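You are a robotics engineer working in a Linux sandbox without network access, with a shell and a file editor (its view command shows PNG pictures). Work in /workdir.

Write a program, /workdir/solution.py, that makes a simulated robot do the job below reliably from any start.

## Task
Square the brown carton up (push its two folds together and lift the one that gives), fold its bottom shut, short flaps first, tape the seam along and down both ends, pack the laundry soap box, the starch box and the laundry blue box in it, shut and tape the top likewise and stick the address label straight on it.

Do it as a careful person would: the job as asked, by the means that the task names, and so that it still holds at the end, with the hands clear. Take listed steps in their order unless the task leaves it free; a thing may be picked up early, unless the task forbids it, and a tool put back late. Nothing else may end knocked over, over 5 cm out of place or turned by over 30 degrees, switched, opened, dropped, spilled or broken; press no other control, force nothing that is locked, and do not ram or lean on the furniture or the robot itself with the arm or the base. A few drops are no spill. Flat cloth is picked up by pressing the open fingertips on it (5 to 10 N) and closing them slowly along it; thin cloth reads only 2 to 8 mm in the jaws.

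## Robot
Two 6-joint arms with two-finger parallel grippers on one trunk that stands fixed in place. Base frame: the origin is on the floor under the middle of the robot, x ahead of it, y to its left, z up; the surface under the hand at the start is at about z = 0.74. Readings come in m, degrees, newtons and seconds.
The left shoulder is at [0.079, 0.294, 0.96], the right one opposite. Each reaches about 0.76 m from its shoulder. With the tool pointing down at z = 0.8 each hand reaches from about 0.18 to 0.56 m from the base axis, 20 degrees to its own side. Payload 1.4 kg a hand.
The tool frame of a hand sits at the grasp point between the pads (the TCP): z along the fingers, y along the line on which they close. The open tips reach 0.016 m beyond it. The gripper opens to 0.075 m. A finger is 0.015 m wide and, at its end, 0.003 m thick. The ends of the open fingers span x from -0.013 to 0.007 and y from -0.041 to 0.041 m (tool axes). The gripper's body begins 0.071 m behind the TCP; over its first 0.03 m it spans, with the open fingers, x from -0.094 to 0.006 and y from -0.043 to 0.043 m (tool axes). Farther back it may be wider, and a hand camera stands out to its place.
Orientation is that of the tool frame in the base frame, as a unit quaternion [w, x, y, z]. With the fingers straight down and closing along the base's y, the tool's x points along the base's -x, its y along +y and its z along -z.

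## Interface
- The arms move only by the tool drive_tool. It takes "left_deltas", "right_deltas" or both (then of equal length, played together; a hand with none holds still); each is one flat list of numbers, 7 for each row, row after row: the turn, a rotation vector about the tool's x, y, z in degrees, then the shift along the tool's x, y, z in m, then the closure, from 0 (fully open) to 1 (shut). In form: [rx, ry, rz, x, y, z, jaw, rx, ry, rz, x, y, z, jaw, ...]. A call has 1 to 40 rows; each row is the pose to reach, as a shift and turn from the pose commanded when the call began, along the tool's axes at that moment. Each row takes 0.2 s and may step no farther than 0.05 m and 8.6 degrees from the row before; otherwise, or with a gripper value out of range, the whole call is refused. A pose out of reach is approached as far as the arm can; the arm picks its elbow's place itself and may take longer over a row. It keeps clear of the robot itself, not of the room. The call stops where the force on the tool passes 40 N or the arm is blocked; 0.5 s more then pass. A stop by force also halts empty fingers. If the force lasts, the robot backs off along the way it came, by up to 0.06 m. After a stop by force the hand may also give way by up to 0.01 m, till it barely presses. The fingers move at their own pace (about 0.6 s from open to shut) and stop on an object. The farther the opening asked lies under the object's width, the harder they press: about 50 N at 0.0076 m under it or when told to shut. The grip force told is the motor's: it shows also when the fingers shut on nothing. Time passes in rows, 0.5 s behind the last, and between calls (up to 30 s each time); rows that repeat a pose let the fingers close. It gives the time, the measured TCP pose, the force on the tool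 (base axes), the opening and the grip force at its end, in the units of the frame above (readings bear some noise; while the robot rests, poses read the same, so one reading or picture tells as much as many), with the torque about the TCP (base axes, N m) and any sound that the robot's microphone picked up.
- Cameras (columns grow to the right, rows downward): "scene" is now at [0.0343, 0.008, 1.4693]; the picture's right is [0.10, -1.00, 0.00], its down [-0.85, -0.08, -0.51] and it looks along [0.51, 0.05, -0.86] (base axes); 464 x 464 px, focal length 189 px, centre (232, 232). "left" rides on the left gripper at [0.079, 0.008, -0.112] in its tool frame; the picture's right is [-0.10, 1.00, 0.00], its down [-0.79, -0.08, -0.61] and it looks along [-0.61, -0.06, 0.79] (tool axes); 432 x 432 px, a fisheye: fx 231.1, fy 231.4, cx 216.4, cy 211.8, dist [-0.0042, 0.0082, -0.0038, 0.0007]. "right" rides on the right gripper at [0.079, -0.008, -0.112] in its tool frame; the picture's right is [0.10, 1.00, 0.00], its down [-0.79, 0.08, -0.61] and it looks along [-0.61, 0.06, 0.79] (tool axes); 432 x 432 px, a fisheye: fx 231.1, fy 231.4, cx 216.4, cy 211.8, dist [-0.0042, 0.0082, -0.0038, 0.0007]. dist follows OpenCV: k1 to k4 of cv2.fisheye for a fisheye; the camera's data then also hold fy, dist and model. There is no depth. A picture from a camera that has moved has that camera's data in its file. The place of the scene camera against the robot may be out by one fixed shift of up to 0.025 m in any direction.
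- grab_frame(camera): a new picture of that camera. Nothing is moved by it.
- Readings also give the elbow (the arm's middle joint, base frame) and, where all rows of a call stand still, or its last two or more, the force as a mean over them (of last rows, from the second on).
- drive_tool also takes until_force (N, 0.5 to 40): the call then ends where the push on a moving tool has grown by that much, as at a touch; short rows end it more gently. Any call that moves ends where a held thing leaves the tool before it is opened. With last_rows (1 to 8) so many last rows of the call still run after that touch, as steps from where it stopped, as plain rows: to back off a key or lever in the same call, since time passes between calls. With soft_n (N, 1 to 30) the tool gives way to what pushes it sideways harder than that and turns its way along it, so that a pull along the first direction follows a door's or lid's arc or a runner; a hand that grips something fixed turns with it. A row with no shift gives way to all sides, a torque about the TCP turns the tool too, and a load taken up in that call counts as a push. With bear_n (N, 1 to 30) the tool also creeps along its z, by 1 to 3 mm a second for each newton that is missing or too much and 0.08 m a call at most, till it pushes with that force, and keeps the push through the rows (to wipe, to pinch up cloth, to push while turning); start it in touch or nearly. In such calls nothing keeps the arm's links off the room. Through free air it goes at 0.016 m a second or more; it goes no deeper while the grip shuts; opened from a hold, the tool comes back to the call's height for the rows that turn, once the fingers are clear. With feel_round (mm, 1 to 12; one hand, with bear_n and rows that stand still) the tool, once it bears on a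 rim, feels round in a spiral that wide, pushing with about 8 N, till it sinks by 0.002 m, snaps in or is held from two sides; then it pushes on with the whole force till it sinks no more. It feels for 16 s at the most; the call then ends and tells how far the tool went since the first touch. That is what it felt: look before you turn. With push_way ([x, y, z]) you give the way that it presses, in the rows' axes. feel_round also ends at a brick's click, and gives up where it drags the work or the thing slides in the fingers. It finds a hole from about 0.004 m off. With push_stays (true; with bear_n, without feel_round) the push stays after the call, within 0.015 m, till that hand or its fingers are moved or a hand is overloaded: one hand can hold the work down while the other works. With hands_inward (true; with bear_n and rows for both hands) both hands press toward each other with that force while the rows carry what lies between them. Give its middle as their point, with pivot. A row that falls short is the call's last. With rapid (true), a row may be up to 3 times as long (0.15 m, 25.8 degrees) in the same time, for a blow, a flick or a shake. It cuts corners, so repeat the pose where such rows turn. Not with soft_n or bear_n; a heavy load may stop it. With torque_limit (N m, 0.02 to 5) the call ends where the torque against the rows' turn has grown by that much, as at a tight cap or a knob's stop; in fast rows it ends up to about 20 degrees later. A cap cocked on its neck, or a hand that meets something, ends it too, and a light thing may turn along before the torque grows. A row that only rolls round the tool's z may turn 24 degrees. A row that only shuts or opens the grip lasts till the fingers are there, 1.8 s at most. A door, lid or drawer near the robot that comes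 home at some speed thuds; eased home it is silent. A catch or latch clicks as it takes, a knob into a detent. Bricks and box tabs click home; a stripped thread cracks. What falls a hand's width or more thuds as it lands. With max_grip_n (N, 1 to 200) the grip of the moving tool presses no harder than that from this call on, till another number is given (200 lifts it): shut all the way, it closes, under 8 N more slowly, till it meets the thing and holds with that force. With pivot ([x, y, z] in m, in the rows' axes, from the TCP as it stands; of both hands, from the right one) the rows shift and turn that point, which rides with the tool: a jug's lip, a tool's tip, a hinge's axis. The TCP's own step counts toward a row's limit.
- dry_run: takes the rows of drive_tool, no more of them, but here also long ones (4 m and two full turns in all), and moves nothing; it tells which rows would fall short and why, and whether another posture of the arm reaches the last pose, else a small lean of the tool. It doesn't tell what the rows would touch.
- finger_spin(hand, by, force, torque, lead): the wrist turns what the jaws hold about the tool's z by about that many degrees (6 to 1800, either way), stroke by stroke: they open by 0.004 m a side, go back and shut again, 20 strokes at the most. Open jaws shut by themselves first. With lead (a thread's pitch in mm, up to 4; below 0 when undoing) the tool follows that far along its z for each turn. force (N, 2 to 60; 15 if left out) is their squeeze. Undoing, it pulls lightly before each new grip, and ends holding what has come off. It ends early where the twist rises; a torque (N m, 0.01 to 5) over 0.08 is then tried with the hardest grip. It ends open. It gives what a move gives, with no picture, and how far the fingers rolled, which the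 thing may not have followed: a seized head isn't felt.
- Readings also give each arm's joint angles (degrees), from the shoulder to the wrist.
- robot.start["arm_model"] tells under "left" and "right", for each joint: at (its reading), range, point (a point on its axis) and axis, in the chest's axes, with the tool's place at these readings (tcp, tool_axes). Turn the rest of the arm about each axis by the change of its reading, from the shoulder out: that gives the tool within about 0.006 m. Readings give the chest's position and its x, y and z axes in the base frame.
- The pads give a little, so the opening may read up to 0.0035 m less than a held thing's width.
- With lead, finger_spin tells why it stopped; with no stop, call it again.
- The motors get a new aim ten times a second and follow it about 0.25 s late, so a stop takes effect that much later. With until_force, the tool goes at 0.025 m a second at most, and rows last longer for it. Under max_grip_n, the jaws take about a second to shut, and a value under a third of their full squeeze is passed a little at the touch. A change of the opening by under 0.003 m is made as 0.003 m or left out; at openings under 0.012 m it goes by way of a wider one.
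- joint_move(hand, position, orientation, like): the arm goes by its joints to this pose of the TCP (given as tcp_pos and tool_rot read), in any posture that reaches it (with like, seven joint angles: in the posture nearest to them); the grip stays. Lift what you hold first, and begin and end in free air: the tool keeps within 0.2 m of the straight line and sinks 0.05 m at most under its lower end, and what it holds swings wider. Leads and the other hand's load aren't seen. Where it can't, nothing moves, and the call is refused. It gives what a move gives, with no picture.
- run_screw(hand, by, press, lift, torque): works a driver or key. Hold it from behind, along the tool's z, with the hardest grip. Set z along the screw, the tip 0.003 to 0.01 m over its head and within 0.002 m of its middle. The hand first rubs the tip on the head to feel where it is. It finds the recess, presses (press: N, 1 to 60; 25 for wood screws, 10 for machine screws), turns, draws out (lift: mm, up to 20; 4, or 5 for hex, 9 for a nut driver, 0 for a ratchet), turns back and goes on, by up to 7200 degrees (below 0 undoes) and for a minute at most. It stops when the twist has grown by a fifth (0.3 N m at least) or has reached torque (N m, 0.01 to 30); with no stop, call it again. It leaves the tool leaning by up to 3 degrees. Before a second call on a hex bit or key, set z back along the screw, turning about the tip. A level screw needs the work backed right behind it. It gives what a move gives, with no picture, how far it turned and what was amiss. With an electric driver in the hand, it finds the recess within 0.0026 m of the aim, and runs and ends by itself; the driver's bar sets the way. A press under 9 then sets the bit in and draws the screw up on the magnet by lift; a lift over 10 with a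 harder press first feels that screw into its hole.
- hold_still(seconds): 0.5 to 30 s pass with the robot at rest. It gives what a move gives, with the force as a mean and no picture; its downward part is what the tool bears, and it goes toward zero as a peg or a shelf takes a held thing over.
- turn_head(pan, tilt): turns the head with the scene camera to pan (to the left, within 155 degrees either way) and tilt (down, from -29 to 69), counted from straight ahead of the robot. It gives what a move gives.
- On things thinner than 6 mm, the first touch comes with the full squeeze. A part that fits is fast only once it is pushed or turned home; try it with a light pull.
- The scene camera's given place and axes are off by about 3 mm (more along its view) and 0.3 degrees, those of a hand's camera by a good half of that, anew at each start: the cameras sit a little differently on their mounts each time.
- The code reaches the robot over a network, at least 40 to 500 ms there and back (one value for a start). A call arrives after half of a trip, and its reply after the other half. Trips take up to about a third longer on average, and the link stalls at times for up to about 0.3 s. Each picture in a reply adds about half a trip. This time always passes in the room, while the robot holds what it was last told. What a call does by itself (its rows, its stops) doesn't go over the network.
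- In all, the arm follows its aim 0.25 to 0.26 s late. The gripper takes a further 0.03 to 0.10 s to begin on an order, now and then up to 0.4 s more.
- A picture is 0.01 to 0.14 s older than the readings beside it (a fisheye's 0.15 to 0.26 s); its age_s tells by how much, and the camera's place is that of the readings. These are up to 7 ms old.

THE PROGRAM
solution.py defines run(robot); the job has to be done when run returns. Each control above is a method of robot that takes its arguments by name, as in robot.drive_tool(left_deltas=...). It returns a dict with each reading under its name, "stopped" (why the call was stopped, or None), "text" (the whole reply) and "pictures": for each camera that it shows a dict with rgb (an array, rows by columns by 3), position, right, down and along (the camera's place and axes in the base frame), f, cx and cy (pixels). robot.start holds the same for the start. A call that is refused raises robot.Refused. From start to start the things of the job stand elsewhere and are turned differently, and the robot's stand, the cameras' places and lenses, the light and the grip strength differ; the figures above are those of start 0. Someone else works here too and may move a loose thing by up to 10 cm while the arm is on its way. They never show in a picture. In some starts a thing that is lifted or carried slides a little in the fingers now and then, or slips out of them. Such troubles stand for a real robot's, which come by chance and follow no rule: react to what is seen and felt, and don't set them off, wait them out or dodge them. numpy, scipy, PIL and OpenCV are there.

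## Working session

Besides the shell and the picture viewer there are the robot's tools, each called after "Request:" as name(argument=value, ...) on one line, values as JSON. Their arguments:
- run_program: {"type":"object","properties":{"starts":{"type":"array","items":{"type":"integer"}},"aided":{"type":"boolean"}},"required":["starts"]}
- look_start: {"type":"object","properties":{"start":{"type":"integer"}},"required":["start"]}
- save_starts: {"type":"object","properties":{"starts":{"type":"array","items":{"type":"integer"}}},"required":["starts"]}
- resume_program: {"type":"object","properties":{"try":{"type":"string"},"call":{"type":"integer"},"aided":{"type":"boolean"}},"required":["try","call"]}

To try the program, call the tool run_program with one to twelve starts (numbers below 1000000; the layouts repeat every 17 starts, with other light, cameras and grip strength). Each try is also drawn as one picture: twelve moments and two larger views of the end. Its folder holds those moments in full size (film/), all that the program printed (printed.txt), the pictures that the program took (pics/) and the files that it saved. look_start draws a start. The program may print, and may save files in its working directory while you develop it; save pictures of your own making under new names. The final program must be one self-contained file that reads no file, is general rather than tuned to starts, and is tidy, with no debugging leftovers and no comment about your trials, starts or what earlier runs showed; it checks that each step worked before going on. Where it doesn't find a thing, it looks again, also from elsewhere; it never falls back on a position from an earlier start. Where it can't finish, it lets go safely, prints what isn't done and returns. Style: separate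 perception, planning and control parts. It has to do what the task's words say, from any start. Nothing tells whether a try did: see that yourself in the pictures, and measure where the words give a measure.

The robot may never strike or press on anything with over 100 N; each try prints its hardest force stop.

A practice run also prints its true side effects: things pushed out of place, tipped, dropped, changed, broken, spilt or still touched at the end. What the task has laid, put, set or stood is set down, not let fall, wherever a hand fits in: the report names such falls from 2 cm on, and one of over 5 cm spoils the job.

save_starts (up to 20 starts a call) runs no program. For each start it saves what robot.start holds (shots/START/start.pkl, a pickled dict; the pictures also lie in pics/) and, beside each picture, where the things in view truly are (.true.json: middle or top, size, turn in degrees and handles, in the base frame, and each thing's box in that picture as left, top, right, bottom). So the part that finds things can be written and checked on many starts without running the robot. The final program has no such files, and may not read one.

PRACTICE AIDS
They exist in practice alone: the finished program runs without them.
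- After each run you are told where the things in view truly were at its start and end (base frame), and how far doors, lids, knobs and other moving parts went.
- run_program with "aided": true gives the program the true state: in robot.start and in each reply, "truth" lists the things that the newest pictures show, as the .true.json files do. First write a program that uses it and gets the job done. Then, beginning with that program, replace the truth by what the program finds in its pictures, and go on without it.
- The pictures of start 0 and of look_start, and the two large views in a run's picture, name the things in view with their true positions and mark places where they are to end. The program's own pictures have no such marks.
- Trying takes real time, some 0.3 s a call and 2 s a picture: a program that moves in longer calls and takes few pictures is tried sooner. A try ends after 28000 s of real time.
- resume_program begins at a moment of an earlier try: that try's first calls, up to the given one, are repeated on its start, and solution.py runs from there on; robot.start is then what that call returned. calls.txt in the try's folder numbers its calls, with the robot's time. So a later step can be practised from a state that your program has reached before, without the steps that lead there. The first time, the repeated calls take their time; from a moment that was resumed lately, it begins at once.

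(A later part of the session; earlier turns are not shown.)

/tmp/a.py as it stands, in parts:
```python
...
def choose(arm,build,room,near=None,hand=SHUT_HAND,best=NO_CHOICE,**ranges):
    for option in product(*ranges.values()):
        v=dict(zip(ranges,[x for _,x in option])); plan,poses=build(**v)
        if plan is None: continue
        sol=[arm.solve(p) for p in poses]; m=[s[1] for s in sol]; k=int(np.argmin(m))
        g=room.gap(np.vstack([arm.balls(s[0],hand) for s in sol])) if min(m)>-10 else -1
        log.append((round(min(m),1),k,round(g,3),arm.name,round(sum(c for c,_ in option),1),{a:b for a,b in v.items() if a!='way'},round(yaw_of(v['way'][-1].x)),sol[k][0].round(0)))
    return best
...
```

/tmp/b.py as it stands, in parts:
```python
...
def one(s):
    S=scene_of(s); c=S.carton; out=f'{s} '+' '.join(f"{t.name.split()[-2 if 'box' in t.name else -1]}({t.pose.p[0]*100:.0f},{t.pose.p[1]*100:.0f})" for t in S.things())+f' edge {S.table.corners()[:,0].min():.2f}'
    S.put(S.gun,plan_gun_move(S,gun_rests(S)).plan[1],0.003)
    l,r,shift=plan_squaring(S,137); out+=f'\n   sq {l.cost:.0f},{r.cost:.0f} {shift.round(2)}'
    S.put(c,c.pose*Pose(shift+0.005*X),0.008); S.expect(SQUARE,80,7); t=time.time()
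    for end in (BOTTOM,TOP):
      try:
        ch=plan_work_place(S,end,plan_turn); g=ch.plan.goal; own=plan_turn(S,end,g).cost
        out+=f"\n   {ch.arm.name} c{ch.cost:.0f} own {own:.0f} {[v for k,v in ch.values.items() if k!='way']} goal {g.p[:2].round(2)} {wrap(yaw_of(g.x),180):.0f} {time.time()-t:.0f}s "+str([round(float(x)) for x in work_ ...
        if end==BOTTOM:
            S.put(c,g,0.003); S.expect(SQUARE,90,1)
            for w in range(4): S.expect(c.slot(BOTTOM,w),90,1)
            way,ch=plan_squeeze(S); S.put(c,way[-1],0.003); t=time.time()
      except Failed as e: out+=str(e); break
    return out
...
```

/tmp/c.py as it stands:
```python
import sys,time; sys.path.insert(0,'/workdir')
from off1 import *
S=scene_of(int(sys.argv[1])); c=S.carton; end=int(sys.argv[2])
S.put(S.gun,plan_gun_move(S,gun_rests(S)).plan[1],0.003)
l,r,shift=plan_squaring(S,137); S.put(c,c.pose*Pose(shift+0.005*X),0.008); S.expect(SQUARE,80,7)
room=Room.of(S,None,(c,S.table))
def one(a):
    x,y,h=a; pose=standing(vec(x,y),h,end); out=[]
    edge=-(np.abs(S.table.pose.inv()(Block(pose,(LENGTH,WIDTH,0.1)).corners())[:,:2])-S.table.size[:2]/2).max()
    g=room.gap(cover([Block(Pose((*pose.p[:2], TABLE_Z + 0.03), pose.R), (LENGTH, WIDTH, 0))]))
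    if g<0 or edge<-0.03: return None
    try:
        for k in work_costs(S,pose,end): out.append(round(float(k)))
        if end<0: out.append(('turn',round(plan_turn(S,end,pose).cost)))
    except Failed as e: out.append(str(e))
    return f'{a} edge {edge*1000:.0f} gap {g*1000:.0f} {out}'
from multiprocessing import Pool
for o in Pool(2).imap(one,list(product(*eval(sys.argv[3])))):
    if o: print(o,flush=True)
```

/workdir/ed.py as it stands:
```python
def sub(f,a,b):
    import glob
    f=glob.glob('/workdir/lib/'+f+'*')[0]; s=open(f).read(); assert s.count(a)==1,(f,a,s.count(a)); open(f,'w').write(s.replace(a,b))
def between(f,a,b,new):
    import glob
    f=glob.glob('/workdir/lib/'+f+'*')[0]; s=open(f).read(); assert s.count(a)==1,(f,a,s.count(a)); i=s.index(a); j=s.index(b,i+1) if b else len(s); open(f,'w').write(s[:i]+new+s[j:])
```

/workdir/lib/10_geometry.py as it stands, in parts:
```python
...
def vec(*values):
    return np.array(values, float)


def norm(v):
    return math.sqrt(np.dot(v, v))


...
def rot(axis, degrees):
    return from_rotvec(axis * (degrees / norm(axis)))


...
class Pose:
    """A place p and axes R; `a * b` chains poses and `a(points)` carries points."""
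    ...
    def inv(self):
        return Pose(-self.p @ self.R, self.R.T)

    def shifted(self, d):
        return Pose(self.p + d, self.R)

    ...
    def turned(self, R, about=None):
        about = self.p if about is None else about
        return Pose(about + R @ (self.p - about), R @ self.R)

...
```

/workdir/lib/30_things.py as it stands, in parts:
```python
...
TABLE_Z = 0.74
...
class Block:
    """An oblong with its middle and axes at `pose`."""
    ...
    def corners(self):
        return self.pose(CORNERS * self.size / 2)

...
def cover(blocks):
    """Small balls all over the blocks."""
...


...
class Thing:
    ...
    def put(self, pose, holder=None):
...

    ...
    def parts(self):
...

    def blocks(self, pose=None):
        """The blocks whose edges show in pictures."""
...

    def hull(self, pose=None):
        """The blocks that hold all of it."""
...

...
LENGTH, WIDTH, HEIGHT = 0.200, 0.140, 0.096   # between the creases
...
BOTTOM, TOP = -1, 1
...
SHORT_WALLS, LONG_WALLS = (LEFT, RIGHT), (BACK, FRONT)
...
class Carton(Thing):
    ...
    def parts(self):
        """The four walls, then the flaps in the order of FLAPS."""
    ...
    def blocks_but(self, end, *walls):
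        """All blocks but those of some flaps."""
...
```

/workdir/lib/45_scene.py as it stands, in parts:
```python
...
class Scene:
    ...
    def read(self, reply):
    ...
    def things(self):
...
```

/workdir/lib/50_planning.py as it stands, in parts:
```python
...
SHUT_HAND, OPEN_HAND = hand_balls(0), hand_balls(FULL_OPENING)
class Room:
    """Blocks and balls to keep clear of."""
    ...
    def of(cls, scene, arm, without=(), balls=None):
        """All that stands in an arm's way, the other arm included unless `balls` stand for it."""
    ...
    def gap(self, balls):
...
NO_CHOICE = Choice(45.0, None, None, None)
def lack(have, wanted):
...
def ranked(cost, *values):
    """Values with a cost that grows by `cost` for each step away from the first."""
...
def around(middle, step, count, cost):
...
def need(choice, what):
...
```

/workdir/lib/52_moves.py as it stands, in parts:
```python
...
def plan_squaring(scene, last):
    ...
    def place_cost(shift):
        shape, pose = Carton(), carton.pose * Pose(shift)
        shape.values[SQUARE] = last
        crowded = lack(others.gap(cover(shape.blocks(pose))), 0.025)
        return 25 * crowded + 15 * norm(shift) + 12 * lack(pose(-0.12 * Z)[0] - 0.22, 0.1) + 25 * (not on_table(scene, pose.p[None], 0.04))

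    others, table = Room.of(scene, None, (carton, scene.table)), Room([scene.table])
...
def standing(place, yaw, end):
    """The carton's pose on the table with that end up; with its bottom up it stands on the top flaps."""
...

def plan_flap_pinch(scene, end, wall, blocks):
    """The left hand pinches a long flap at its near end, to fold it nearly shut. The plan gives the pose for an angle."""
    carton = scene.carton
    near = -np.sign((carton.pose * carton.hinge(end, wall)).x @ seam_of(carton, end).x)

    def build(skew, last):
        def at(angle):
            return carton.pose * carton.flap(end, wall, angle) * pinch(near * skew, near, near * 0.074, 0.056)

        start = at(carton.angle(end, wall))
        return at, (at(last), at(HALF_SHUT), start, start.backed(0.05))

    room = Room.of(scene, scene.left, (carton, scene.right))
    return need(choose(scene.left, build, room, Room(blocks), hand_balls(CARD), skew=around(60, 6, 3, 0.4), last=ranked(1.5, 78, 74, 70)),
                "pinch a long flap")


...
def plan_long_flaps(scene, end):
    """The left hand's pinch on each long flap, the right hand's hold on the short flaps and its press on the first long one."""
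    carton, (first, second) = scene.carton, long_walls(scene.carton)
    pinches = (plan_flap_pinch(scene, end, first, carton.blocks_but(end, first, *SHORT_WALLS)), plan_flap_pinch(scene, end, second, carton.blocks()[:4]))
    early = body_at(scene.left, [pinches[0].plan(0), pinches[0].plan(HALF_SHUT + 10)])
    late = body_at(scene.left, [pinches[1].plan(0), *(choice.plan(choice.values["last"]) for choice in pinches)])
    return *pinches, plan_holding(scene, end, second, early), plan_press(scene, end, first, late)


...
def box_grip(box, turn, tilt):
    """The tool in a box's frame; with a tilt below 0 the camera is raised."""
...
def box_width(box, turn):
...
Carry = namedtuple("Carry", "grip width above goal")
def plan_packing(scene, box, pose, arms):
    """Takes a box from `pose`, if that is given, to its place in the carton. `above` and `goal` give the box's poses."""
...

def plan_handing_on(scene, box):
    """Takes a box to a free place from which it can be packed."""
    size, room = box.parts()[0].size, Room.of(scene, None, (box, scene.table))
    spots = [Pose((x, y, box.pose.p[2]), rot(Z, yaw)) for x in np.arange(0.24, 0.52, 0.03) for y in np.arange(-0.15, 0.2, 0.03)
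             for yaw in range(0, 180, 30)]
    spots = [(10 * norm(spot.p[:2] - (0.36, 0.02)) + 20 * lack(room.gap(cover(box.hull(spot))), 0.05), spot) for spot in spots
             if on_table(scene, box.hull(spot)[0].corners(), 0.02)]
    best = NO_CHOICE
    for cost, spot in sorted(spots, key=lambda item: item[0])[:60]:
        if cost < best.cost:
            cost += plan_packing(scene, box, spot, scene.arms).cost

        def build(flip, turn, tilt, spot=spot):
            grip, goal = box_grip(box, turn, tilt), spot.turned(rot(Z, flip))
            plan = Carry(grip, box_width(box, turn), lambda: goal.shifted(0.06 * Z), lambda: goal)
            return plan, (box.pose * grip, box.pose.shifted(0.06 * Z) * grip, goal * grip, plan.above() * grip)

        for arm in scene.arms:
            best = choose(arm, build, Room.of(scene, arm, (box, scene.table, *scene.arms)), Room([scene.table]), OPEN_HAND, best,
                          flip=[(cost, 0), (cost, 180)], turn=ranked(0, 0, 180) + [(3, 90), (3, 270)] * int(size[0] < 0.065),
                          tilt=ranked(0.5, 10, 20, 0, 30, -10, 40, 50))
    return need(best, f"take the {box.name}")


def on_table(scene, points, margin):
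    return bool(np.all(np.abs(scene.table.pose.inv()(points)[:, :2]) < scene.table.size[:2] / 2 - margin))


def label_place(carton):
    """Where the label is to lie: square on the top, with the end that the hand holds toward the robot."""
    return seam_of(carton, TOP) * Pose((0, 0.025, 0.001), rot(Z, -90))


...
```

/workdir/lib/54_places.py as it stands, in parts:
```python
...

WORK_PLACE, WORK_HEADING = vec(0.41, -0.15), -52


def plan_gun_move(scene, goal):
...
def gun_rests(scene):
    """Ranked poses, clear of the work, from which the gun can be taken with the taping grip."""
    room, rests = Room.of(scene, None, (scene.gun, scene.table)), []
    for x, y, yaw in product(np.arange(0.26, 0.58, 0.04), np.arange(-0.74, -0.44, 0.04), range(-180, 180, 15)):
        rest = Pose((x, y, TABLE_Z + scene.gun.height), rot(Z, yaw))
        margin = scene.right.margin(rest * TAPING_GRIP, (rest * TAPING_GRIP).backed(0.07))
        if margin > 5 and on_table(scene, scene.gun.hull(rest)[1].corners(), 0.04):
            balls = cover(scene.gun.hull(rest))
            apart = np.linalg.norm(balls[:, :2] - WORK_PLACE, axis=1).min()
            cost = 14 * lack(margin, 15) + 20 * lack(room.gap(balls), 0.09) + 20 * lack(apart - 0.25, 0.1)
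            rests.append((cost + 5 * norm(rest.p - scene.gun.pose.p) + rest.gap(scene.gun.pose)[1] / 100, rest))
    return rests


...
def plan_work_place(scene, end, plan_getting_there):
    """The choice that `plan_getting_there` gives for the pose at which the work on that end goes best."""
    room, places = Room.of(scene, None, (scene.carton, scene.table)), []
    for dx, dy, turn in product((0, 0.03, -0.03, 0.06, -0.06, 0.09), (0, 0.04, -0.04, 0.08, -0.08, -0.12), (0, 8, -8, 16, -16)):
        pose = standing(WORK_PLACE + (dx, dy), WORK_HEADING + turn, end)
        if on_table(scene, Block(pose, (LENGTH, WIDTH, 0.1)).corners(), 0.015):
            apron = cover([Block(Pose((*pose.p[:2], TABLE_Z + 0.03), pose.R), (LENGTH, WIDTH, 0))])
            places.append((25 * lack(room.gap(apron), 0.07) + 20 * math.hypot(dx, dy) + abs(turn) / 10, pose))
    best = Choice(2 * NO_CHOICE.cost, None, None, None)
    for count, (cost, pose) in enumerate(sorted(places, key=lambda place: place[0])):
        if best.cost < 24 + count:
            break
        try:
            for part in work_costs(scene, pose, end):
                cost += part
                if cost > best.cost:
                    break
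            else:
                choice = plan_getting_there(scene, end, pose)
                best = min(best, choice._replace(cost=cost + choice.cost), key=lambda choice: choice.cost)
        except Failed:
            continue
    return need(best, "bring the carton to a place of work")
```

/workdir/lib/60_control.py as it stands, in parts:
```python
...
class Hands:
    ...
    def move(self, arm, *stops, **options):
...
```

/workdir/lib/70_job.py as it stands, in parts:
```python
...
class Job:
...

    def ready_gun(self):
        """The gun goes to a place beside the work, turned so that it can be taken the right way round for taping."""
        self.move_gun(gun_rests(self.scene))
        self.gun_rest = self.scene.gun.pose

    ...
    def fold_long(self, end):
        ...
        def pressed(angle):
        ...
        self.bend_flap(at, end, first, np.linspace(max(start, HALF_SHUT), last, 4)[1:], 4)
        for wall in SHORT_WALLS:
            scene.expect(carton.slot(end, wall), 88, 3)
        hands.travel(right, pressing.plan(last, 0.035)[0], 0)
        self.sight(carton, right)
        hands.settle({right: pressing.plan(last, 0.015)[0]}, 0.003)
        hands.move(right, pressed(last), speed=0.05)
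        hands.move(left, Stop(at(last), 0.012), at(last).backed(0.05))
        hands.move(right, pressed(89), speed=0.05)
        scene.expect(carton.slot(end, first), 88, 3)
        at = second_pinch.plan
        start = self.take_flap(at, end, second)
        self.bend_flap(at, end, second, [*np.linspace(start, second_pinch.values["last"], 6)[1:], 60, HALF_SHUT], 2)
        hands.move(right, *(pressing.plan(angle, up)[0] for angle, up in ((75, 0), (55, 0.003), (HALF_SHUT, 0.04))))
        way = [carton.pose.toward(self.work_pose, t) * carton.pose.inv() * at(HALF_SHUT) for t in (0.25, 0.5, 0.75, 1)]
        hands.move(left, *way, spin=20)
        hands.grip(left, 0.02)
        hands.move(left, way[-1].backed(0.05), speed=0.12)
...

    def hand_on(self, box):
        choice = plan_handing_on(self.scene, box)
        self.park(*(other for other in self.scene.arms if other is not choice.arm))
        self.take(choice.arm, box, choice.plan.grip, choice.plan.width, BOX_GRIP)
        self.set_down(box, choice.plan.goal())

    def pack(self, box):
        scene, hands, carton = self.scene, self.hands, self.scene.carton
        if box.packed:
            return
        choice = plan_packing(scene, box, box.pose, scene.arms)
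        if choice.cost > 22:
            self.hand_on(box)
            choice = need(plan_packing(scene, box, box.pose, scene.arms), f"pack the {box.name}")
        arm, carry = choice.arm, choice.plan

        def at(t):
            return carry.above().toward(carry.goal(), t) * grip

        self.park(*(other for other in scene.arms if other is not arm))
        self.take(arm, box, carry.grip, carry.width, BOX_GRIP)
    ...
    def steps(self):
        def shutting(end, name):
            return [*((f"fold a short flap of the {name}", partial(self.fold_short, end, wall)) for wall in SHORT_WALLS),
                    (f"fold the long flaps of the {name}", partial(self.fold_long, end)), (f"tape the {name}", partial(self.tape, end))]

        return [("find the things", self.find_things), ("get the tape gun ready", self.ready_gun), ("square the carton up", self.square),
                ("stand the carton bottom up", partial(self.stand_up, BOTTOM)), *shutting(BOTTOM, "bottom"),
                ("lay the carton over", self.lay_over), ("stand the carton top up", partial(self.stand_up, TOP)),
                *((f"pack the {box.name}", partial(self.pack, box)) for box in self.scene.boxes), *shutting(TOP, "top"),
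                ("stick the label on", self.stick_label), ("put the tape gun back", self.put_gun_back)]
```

```bash
cd /workdir; cat > e_.py <<'E'
from ed import *
sub('52','def plan_flap_pinch(scene, end, wall, blocks):','def plan_flap_pinch(scene, end, wall, blocks, lasts):')
sub('52','''skew=around(60, 6, 3, 0.4), last=ranked(1.5, 78, 74, 70)),
                "pinch a long flap")''','''skew=around(60, 6, 3, 0.4), last=lasts), "pinch a long flap")''')
sub('52','''    pinches = (plan_flap_pinch(scene, end, first, carton.blocks_but(end, first, *SHORT_WALLS)), plan_flap_pinch(scene, end, second, carton.blocks()[:4]))
''','''    pinches = (plan_flap_pinch(scene, end, first, carton.blocks_but(end, first, *SHORT_WALLS), ranked(1.0, 76, 70, 64, 58)),
               plan_flap_pinch(scene, end, second, carton.blocks()[:4], ranked(1.5, 78, 74, 70)))
''')
sub('70','''        hands.move(right, pressed(89), speed=0.05)
''','''        hands.move(right, pressed((last + 89) / 2), pressed(89), speed=0.05)
''')
E
python3 e_.py; OMP_NUM_THREADS=1 python3 /tmp/c.py 2 -1 "(0.44,0.47),(-0.23,-0.27,-0.31),(-52,-56)"; echo; OMP_NUM_THREADS=1 python3 /tmp/c.py 9 1 "(0.35,0.38,0.41),(-0.15,-0.21),(-52,)"; N=1 python3 why.py 2 -1 0.44 -0.27 -54 "(lambda sh:(S.put(S.carton,S.carton.pose*Pose(sh+0.005*X),0.008),S.expect(SQUARE,80,7),print(S.carton.pose.p),plan_turn(S,end,pose)))(plan_squaring(S,137)[2])" | tail -14 | cut -c1-230
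```

```text
(0.44, -0.23, -52) edge -13 gap 14 [0, 2, 1, 9, 2, 7, 18, ('turn', 34)]
(0.44, -0.23, -56) edge -10 gap 19 [0, 2, 3, 8, 1, 5, 10, 'no hand can stand the carton up']
(0.44, -0.27, -52) edge -12 gap 48 [0, 2, 2, 30, 7, 11, 'no hand can lay the carton over']
(0.44, -0.27, -56) edge -10 gap 52 [0, 2, 2, 11, 3, 7, 'no hand can lay the carton over']
(0.44, -0.31, -52) edge -12 gap 87 [2, 2, 4, 35, 10, 'no hand can fold a short flap']
(0.44, -0.31, -56) edge -9 gap 89 [0, 2, 4, 37, 9, 14, 'no hand can lay the carton over']
(0.47, -0.23, -52) edge 17 gap 32 [0, 2, 2, 12, 3, 10, 43, 'no hand can stand the carton up']
(0.47, -0.23, -56) edge 20 gap 35 [0, 2, 13, 8, 1, 6, 10, 'no hand can stand the carton up']
(0.47, -0.27, -52) edge 18 gap 56 [0, 2, 4, 38, 7, 20, 'no hand can lay the carton over']
(0.47, -0.27, -56) edge 20 gap 53 [0, 2, 5, 14, 4, 12, 'no hand can lay the carton over']
(0.47, -0.31, -52) edge 18 gap 75 [1, 2, 4, 45, 10, 'no hand can fold a short flap']
(0.47, -0.31, -56) edge 21 gap 71 [0, 2, 6, 21, 9, 'no hand can fold a short flap']

(0.35, -0.15, -52) edge 64 gap 64 [0, 2, 1, 11, 0, 0, 3, 6, 1, 21]
(0.35, -0.21, -52) edge 64 gap 64 [0, 2, 1, 11, 1, 1, 3, 9, 2, 14]
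(0.38, -0.15, -52) edge 94 gap 72 [0, 2, 1, 10, 1, 0, 3, 6, 1, 19]
(0.38, -0.21, -52) edge 94 gap 67 [0, 2, 1, 10, 1, 1, 3, 10, 4, 13]
(0.41, -0.15, -52) edge 124 gap 45 [0, 2, 1, 10, 1, 1, 3, 6, 1, 17]
(0.41, -0.21, -52) edge 124 gap 40 [0, 2, 1, 10, 1, 1, 3, 11, 6, 12]
[ 0.428 -0.374  0.814]
  left c116 {'camera': 1, 'skew': 72, 'bend': -25, 'ease': 0.5} margin -21@4 [ 55.  70.  14.  24.  80. -17.] gap 25@0 ball -26 [ 0.17 -0.32  0.9   0.01] solid near 1000
  right c121 {'camera': 1, 'skew': 72, 'bend': -5, 'ease': 0.5} margin -11@2 [ 17. -12. 144.  24. 171. 129.] gap -7@0 ball -26 [ 0.17 -0.32  0.86  0.01] solid near 1000
  left c162 {'camera': 1, 'skew': 72, 'bend': -15, 'ease': 0.5} margin -27@4 [ 56.  67.  14.  26.  82. -20.] gap 5@0 ball -26 [ 0.17 -0.32  0.88  0.01] solid near 1000
  right c122 {'camera': 1, 'skew': 72, 'bend': -5, 'ease': 0.5} margin -11@2 [ 17. -15. 139.  31. 171. 129.] gap -7@0 ball -26 [ 0.17 -0.32  0.86  0.01] solid near 1000
  left c142 {'camera': 1, 'skew': 72, 'bend': -15, 'ease': 0.5} margin -23@4 [ 54.  70.  14.  24.  74. -22.] gap 5@0 ball -26 [ 0.17 -0.32  0.88  0.01] solid near 1000
  right c144 {'camera': 1, 'skew': 60, 'bend': -45, 'ease': 0.5} margin -27@5 [ 20.  67.  14. 115. 152.  80.] gap 28@0 ball 0 [ 0.04 -0.31  1.14  0.06] arm near 1000
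  left c190 {'camera': 1, 'skew': 72, 'bend': -15, 'ease': 0.5} margin -32@4 [ 54.  68.  14.  27.  74. -22.] gap 5@0 ball -26 [ 0.17 -0.32  0.88  0.01] solid near 1000
  right c157 {'camera': 1, 'skew': 60, 'bend': -35, 'ease': 0.5} margin -29@0 [ 22. -14. 164.  27. 163. 147.] gap 19@0 ball 7 [ 0.16 -0.26  1.07  0.05] arm near 1000
  left c276 {'camera': 1, 'skew': 72, 'bend': -15, 'ease': 0.5} margin -45@4 [ 51.  70.  14.  27.  56. -29.] gap 5@0 ball -26 [ 0.17 -0.32  0.88  0.01] solid near 1000
  right c165 {'camera': 1, 'skew': 60, 'bend': -35, 'ease': 0.5} margin -30@5 [ 18.  66.  14. 118. 150.  92.] gap 19@0 ball 7 [ 0.16 -0.26  1.07  0.05] arm near 1000
  left c348 {'camera': 1, 'skew': 72, 'bend': -15, 'ease': 0.5} margin -54@4 [ 51.  68.  14.  29.  56. -29.] gap 5@0 ball -26 [ 0.17 -0.32  0.88  0.01] solid near 1000
  right c210 {'camera': 1, 'skew': 60, 'bend': -35, 'ease': 0.5} margin -38@4 [ 13.  50.  25. 126. 148. 121.] gap 19@0 ball 7 [ 0.16 -0.26  1.07  0.05] arm near 1000
no hand can stand the carton up
```

```bash
cd /workdir; cat > e_.py <<'E'
from ed import *
between('52','def plan_handing_on(scene, box):','def on_table','''def plan_handing_on(scene, box, packing):
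    """Takes a box to a free place beside the work; with `packing`, to one from which it goes into the carton as that stands."""
    size, room = box.parts()[0].size, Room.of(scene, None, (box, scene.table))
    spots = [Pose((x, y, box.pose.p[2]), rot(Z, yaw)) for x in np.arange(0.24, 0.52, 0.03) for y in np.arange(-0.15, 0.36, 0.03)
             for yaw in range(0, 180, 30) if packing or norm(vec(x, y) - WORK_PLACE) > ELBOW_ROOM + 0.05]
    spots = [(10 * norm(spot.p[:2] - (0.36, 0.02)) + 20 * lack(room.gap(cover(box.hull(spot))), 0.05), spot) for spot in spots
             if on_table(scene, box.hull(spot)[0].corners(), 0.02)]
    best = NO_CHOICE
    for cost, spot in sorted(spots, key=lambda item: item[0])[:60]:
        if packing and cost < best.cost:
            cost += plan_packing(scene, box, spot, scene.arms).cost

        def build(flip, turn, tilt, spot=spot):
            grip, goal = box_grip(box, turn, tilt), spot.turned(rot(Z, flip))
            plan = Carry(grip, box_width(box, turn), lambda: goal.shifted(0.06 * Z), lambda: goal)
            return plan, (box.pose * grip, box.pose.shifted(0.06 * Z) * grip, goal * grip, plan.above() * grip)

        for arm in scene.arms:
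            best = choose(arm, build, Room.of(scene, arm, (box, scene.table, *scene.arms)), Room([scene.table]), OPEN_HAND, best,
                          flip=[(cost, 0), (cost, 180)], turn=ranked(0, 0, 180) + [(3, 90), (3, 270)] * int(size[0] < 0.065),
                          tilt=ranked(0.5, 10, 20, 0, 30, -10, 40, 50))
    return need(best, f"take the {box.name}")


''')
sub('54','''WORK_PLACE, WORK_HEADING = vec(0.41, -0.15), -52
''','''WORK_PLACE, WORK_HEADING = vec(0.41, -0.15), -52
ELBOW_ROOM = 0.18   # no box is to lie nearer to the place of work
''')
sub('54','''    for dx, dy, turn in product((0, 0.03, -0.03, 0.06, -0.06, 0.09), (0, 0.04, -0.04, 0.08, -0.08, -0.12), (0, 8, -8, 16, -16)):
        pose = standing(WORK_PLACE + (dx, dy), WORK_HEADING + turn, end)
        if on_table(scene, Block(pose, (LENGTH, WIDTH, 0.1)).corners(), 0.015):
            apron = cover([Block(Pose((*pose.p[:2], TABLE_Z + 0.03), pose.R), (LENGTH, WIDTH, 0))])
            places.append((25 * lack(room.gap(apron), 0.07) + 20 * math.hypot(dx, dy) + abs(turn) / 10, pose))
''','''    for dx, dy, turn in product(np.arange(-0.06, 0.09, 0.02), np.arange(-0.12, 0.07, 0.03), (0, 4, -4, 8, -8)):
        pose = standing(WORK_PLACE + (dx, dy), WORK_HEADING + turn, end)
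        base = Block(Pose((*pose.p[:2], TABLE_Z + 0.03), pose.R), (LENGTH, WIDTH, 0))
        cost = 25 * lack(room.gap(cover([base])), 0.06) + 12 * lack(table_margin(scene, base.corners()) + 0.04, 0.06)
        places.append((cost + 20 * math.hypot(dx, dy) + abs(turn) / 4, pose))
''')
sub('54','''        if best.cost < 24 + count:
''','''        if best.cost < max(cost, (24 if end == BOTTOM else 44) + count):
''')
between('52','def on_table','def label_place','''def table_margin(scene, points):
    """How far within the table's edges the points lie."""
    return float(np.min(scene.table.size[:2] / 2 - np.abs(scene.table.pose.inv()(points)[:, :2])))


''')
sub('52','if on_table(scene, box.hull(spot)[0].corners(), 0.02)]','if table_margin(scene, box.hull(spot)[0].corners()) > 0.025]')
sub('54','on_table(scene, scene.gun.hull(rest)[1].corners(), 0.04)','table_margin(scene, scene.gun.hull(rest)[1].corners()) > 0.04')
sub('52','''        return 25 * crowded + 15 * norm(shift) + 12 * lack(pose(-0.12 * Z)[0] - 0.22, 0.1) + 25 * (not on_table(scene, pose.p[None], 0.04))
''','''        remote = lack(pose(-0.12 * Z)[0] - 0.22, 0.1) + lack(pose.p[1] + 0.38, 0.14)
        return 25 * crowded + 15 * norm(shift) + 12 * remote + 25 * (table_margin(scene, pose.p[None]) < 0.04)
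''')
sub('70','''    def hand_on(self, box):
        choice = plan_handing_on(self.scene, box)
''','''    def hand_on(self, box, packing):
        choice = plan_handing_on(self.scene, box, packing)
''')
sub('70','self.hand_on(box)','self.hand_on(box, packing=True)')
sub('70','''    def ready_gun(self):
''','''    def make_room(self):
        for box in self.scene.boxes:
            if norm(box.pose.p[:2] - WORK_PLACE) < ELBOW_ROOM:
                self.hand_on(box, packing=False)
        self.ready_gun()

    def ready_gun(self):
''')
sub('70','("get the tape gun ready", self.ready_gun)','("make room for the work", self.make_room)')
E
python3 e_.py; grep -n on_table lib/*; python3 - <<'E'
s=open('/tmp/b.py').read()
s=s.replace("    S.put(S.gun,plan_gun","""    for b in S.boxes:
        if norm(b.pose.p[:2]-WORK_PLACE)<ELBOW_ROOM: ch=plan_handing_on(S,b,False); S.put(b,ch.plan.goal(),0.002); out+=f' moved {b.name} {b.pose.p[:2].round(2)} {ch.arm.name} {ch.cost:.0f}'
    S.put(S.gun,plan_gun""").replace("""out=f'{s} '+' '.join(f"{t.name.split()[-2 if 'box' in t.name else -1]}({t.pose.p[0]*100:.0f},{t.pose.p[1]*100:.0f})" for t in S.things())+f' edge {S.table.corners()[:,0].min():.2f}'""","out=f'{s} '").replace("f'\\n   sq","f' sq")
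open('/tmp/b.py','w').write(s)
E
OMP_NUM_THREADS=1 python3 /tmp/b.py
```

```text
lib/40_perception.py:296:    on_table = np.all(np.abs(table.pose.inv()(view.on_level(pixels, level))[..., :2]) < table.size[:2] / 2 + 0.03, axis=-1)
lib/40_perception.py:297:    labels, count = ndimage.label(cv2.morphologyEx(np.uint8((view.shares[colour] > 0.5) & on_table & ~covered), cv2.MORPH_CLOSE, np.ones((5, 5))))
0  sq 0,0 [-0.03  0.    0.  ]
   left c21 own 4 [1, 48, -25, 0.5] goal [ 0.41 -0.15] -52 3s [0, 2, 2, 7, 2, 1, 3]
   left c44 own 3 [1, 36, -25, 0.5] goal [ 0.41 -0.15] -52 1s [0, 2, 1, 10, 1, 1, 2, 6, 1, 17]
1  moved starch box [0.36 0.09] left 1 sq 25,0 [-0.09  0.    0.03]
   right c21 own 2 [-1, -12, -25, 0.5] goal [ 0.43 -0.15] -52 3s [0, 2, 2, 8, 1, 3, 4]
   left c44 own 4 [1, 48, -25, 0.5] goal [ 0.43 -0.15] -52 2s [0, 2, 1, 10, 1, 1, 2, 6, 1, 17]
2  moved starch box [0.42 0.27] left 3 sq 1,1 [-0.06  0.   -0.03]
   left c44 own 12 [1, 72, -25, 0.5] goal [ 0.45 -0.21] -52 35s [0, 2, 2, 8, 6, 1, 6]
   left c56 own 11 [1, 72, -25, 0.5] goal [ 0.45 -0.24] -60 9s [0, 2, 5, 6, 1, 1, 0, 8, 4, 13]
3  sq 0,2 [-0.    0.    0.03]
   left c22 own 5 [1, 60, -25, 0.5] goal [ 0.41 -0.15] -52 4s [0, 2, 2, 7, 2, 1, 3]
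   left c43 own 3 [1, 36, -25, 0.5] goal [ 0.41 -0.15] -52 1s [0, 2, 1, 10, 1, 1, 2, 6, 1, 17]
4  moved laundry blue box [0.36 0.09] right 4 sq 1,1 [-0.  0.  0.]
   left c22 own 5 [1, 60, -25, 0.5] goal [ 0.41 -0.15] -52 4s [0, 2, 2, 7, 2, 1, 3]
   left c44 own 3 [1, 36, -25, 0.5] goal [ 0.41 -0.15] -52 1s [0, 2, 1, 10, 1, 1, 2, 6, 1, 17]
5  sq 1,1 [-0.  0.  0.]
   left c22 own 5 [1, 60, -25, 0.5] goal [ 0.41 -0.15] -52 4s [0, 2, 2, 7, 2, 1, 4]
   left c44 own 3 [1, 36, -25, 0.5] goal [ 0.41 -0.15] -52 1s [0, 2, 1, 10, 1, 1, 2, 6, 1, 17]
6  sq 20,0 [-0.06  0.    0.  ]
   right c22 own 2 [-1, -12, -25, 0.5] goal [ 0.43 -0.18] -52 3s [0, 2, 2, 7, 1, 3, 4]
   left c43 own 4 [1, 48, -25, 0.5] goal [ 0.43 -0.18] -52 2s [0, 2, 1, 8, 1, 1, 1, 7, 3, 14]
7  sq 3,0 [-0.03  0.    0.  ]
   left c23 own 5 [1, 48, -35, 0.5] goal [ 0.41 -0.15] -52 5s [0, 2, 2, 7, 2, 1, 4]
   left c43 own 3 [1, 36, -25, 0.5] goal [ 0.41 -0.15] -52 1s [0, 2, 1, 10, 1, 1, 2, 6, 1, 17]
8  moved laundry soap box [0.36 0.21] left 2 sq 0,2 [-0.  0.  0.]
   left c23 own 5 [1, 60, -25, 0.5] goal [ 0.41 -0.15] -52 4s [0, 2, 2, 7, 2, 1, 4]
   left c44 own 3 [1, 36, -25, 0.5] goal [ 0.41 -0.15] -52 1s [0, 2, 1, 10, 1, 1, 2, 6, 1, 17]
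9  sq 3,2 [-0.03  0.    0.03]
   right c18 own 3 [-1, -12, -25, 0.5] goal [ 0.39 -0.15] -52 4s [0, 2, 1, 7, 1, 1, 3]
   left c46 own 4 [1, 48, -25, 0.5] goal [ 0.39 -0.18] -52 4s [0, 2, 1, 10, 1, 1, 3, 6, 1, 16]
10  sq 10,0 [-0.12  0.    0.03]
   left c24 own 7 [1, 48, -45, 0.5] goal [ 0.41 -0.15] -52 6s [0, 2, 2, 7, 2, 1, 3]
   left c44 own 3 [1, 36, -25, 0.5] goal [ 0.41 -0.15] -52 1s [0, 2, 1, 10, 1, 1, 2, 6, 1, 17]
11  sq 2,0 [-0.03  0.    0.  ]
   right c29 own 2 [-1, -24, -25, 0.5] goal [ 0.47 -0.18] -52 9s [0, 2, 4, 8, 1, 6, 5]
   left c49 own 5 [1, 60, -25, 0.5] goal [ 0.47 -0.15] -52 8s [0, 2, 2, 9, 1, 1, 1, 10, 2, 15]
```

```bash
cd /workdir; grep -l "plan_label" runs/0[78]*/log.txt; for r in $(grep -l "plan_label" runs/0[78]*/log.txt | tail -4 | head -3); do echo $r; grep -a " look " $r | cut -c1-70 | tail -12; done; sed -n '1,75p' lib/40_perception.py
```

```text
runs/085_start5/log.txt
runs/085_start5/log.txt
487 look left carton 86/0.79 [-10 -14 1] A 89 90 90 90 90 90 90 90 90
490 look right carton 135/0.86 A 88 90 90 90 90 90 90 90 90
494 look left carton 15/0.92 [-12 -13 1] A 88 90 90 90 90 90 90 90 90
498 look left carton 18/0.92 [-12 -13 1] A 88 90 90 90 90 90 90 90 90
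505 look left carton 27/0.87 [-12 -13 1] A 88 90 90 90 90 90 90 90 90
507 look left carton 127/0.72 [-10 -11 1] A 88 90 90 90 90 90 90 90 90
519 look right gun 32/0.15 [-14 -16 -0] carton 98/0.82 [-11 -13 1] A 8
521 look right gun 146/0.74 [-11 -14 -0] carton 62/0.85 [-11 -12 1] fe
523 look right gun 131/0.64 [-11 -15 -0] carton 54/0.84 [-11 -12 0] fe
528 look right gun 85/0.79 [-10 -15 1] carton 69/0.81 [-11 -12 0] feed
530 look right gun 83/0.84 [-12 -13 1] carton 60/0.80 [-11 -12 1] feed
535 look right gun 151/0.74 [-10 -14 0] carton 64/0.85 [-11 -12 1] A 8


# ============================================================================
# Perception
# ============================================================================

def ramp(x, low, high):
    return np.clip((x - low) / (high - low), 0, 1)


def colour_shares(rgb):
    """How well each pixel fits each of the colours, judged against the table's green."""
    light = np.log(cv2.GaussianBlur(rgb, (0, 0), 0.7) + 6)
    red, blue, bright = light[..., 0] - light[..., 1], light[..., 2] - light[..., 1], light.max(axis=2)
    table = (red < -0.03) & (red > -0.3) & (blue < -0.1) & (blue > -0.4) & (bright > 4.3)
    usual = [np.median(x[table]) for x in (red, blue, bright)] if table.mean() > 0.02 else (-0.12, -0.21, 5.0)
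    red, blue, bright = red - usual[0], blue - usual[1], bright - usual[2]
    grey = ramp(np.hypot(red - 0.15, blue - 0.13), 0.17, 0.1)
    return np.array([ramp(red - 0.3 * blue, 0.26, 0.35) * ramp(blue + 0.15 * red, 0.03, -0.04),
                     ramp(blue, -0.35, -0.55) * ramp(red, 0.25, 0.4),
                     ramp(red, 0.3, 0.55) * ramp(blue + 0.15 * red, -0.04, 0.04),
                     ramp(red, -0.02, -0.12) * ramp(blue, -0.02, -0.09),
                     ramp(blue - 0.5 * red, 0.15, 0.35) * ramp(blue, 0.12, 0.25),
                     np.maximum(grey * ramp(bright, -0.25, 0.0), ramp(bright, 0.15, 0.3) * ramp(red + blue, 0.03, 0.1) * ramp(red, 0.35, 0.25)),
                     ramp(bright, -0.25, -0.55) * ramp(np.hypot(red - 0.1, blue - 0.2), 0.26, 0.18),
                     ramp(np.abs(red), 0.09, 0.05) * ramp(np.abs(blue), 0.11, 0.06) * ramp(np.abs(bright + 0.1), 0.55, 0.35)], np.float32)


class View:
    """A picture with its camera. `pose` is the camera's place as best known."""

    def __init__(self, picture):
        self.rgb = np.asarray(picture["rgb"], np.float32)
        axes = np.column_stack([picture["right"], picture["down"], picture["along"]])
        self.given = self.pose = Pose(picture["position"], Rotation.from_matrix(axes).as_matrix())
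        self.focal = vec(picture["f"], picture.get("fy", picture["f"]))
        self.centre = vec(picture["cx"], picture["cy"]) - 0.5
        self.dist = np.asarray(picture["dist"], float) if picture.get("model") == "fisheye" else None
        self.shares = colour_shares(self.rgb)
        self.size = vec(*self.rgb.shape[1::-1])

    def _bent(self, angle):
        return angle * (1 + sum(k * angle ** (2 * i + 2) for i, k in enumerate(self.dist)))

    def project(self, points):
        q = (points - self.pose.p) @ self.pose.R
        if self.dist is None:
            return q[..., :2] / np.maximum(q[..., 2:], 1e-3) * self.focal + self.centre
        radius = np.maximum(np.linalg.norm(q[..., :2], axis=-1, keepdims=True), 1e-9)
        return q[..., :2] / radius * self._bent(np.arctan2(radius, q[..., 2:])) * self.focal + self.centre

    def rays(self, pixels):
        q = (pixels - self.centre) / self.focal
        radius = np.maximum(np.linalg.norm(q, axis=-1, keepdims=True), 1e-9)
        angle = np.arctan(radius) if self.dist is None else 2 * radius - self._bent(radius)
        return np.concatenate([q / radius * np.sin(angle), np.cos(angle)], axis=-1) @ self.pose.R.T

    def on_level(self, pixels, z):
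        rays = self.rays(pixels)
        return self.pose.p + rays * (z - self.pose.p[2]) / np.minimum(rays[..., 2:], -0.05)

    def shows(self, pixels):
        inside = np.all((pixels > 4) & (pixels < self.size - 5), axis=-1)
        return inside & (self.dist is None or np.linalg.norm(pixels - self.centre, axis=-1) < 0.53 * self.size[0])

    def hidden(self, points, balls):
        """Which points lie behind the balls."""
        sight, to_ball = points - self.pose.p, balls[:, :3] - self.pose.p
        ahead = np.linalg.norm(to_ball, axis=1) > balls[:, 3] + 0.045
        along = np.clip(sight @ to_ball.T / (sight ** 2).sum(axis=1, keepdims=True), 0, 1)
        miss = along ** 2 * (sight ** 2).sum(axis=1, keepdims=True) - 2 * along * (sight @ to_ball.T) + (to_ball ** 2).sum(axis=1)
        return np.any((miss < (balls[:, 3] + 0.003) ** 2) & ahead, axis=1)


def sample(image, pixels):
```

```bash
cd /workdir && ls && wc -l lib/*.py && cat mk.py && cat rs.sh sq.sh
```

```text
__pycache__
armerr.pkl
dev.py
e_.py
ed.py
exp
fake.py
go.sh
lay.py
layouts.py
ld.py
lg.sh
lib
lib.py
lq.sh
mk.py
mk.sh
mont.py
off.py
off1.py
off2.py
off3.py
off4.py
off5.py
old
p1.py
p2.py
pics
rs.sh
runs
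sc.sh
shots
solution.py
sq.sh
src
start0
v
why.py
   137 lib/10_geometry.py
   151 lib/20_arm.py
   239 lib/30_things.py
   316 lib/40_perception.py
   169 lib/45_scene.py
   146 lib/50_planning.py
   440 lib/52_moves.py
    77 lib/54_places.py
   158 lib/60_control.py
   586 lib/70_job.py
   104 lib/99_dev.py
  2523 total
#!/usr/bin/env python3
"""mk.py last retry [run:step ...]: dev build"""
import sys,glob,base64,os,py_compile
os.chdir('/workdir'); saved=[]
for a in sys.argv[3:]:
    r,k=a.split(':'); d=glob.glob(f'runs/{r}*')[0]
    _,n,t=[l.split() for l in open(d+'/s/index') if l.split()[0]==k][0]; saved.append((float(t),base64.b64encode(open(f'{d}/s/{k}','rb').read()).decode())); print(d,'call',n)
s=''.join(open(f).read() for f in sorted(glob.glob('lib/[0-8]*.py')))+f'\nFINE,LAST,RETRY,SAVED=[{os.environ.get("FINE","")}],{sys.argv[1]},{sys.argv[2]},{saved!r}\n'+open('lib/99_dev.py').read()+(open(os.environ['EXP']).read() if 'EXP' in os.environ else '')
open('solution.py','w').write(s); py_compile.compile('solution.py',doraise=True)
#!/bin/bash
# rs.sh run-prefix: one line for each try
for r in runs/$1*; do echo -n "$(basename $r): "; grep -E "MISHAP|FAILED|=====|resync" $r/log.txt | sed -E 's/^[0-9]+ # ===== ([0-9]+) .*/\1/; s/# (MISHAP )?//; s/; the commanded.*//; s/a move was stopped in //; s/the force on the tool passed its limit at//; s/\(the readings.*//' | tr '\n' '|' | cut -c1-${W:-700}; echo; done
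#!/bin/bash
# sq.sh run step [regex]: compact log of one step
sed -n "/===== $2 /,/===== $(($2+1)) /p" runs/$1*/log.txt | grep -v "${3:-zzz}" | sed -E 's/ t[0-9]+ drive//; s/ o0\.0//g; s/0\.([0-9]{3})/\1/g; s/ max_grip_n=200//; s/ A [-0-9 ]*$/&/' | cut -c1-${W:-150}
```

```bash
cd /workdir && (time OMP_NUM_THREADS=1 timeout 500 python3 fake.py 0 2) 2>&1 | tail -30
```

```text
0 sim 1089 calls 339 real 35 
2 sim 1037 calls 324 real 78 margin 19 start gap 33 (trunk 143 ball 74/148) j[-72.  -0. 100.  80.  90. -12.] goal gap -25 (carton11 -25 ball 65/148) j[ 63.  74.  59.  -1. 159. -49.] FAILED 17 stick the label on: the left hand finds no clear way @stick_label:544 travel:133 fly:149

real	1m20.117s
user	1m54.954s
sys	0m0.378s
```

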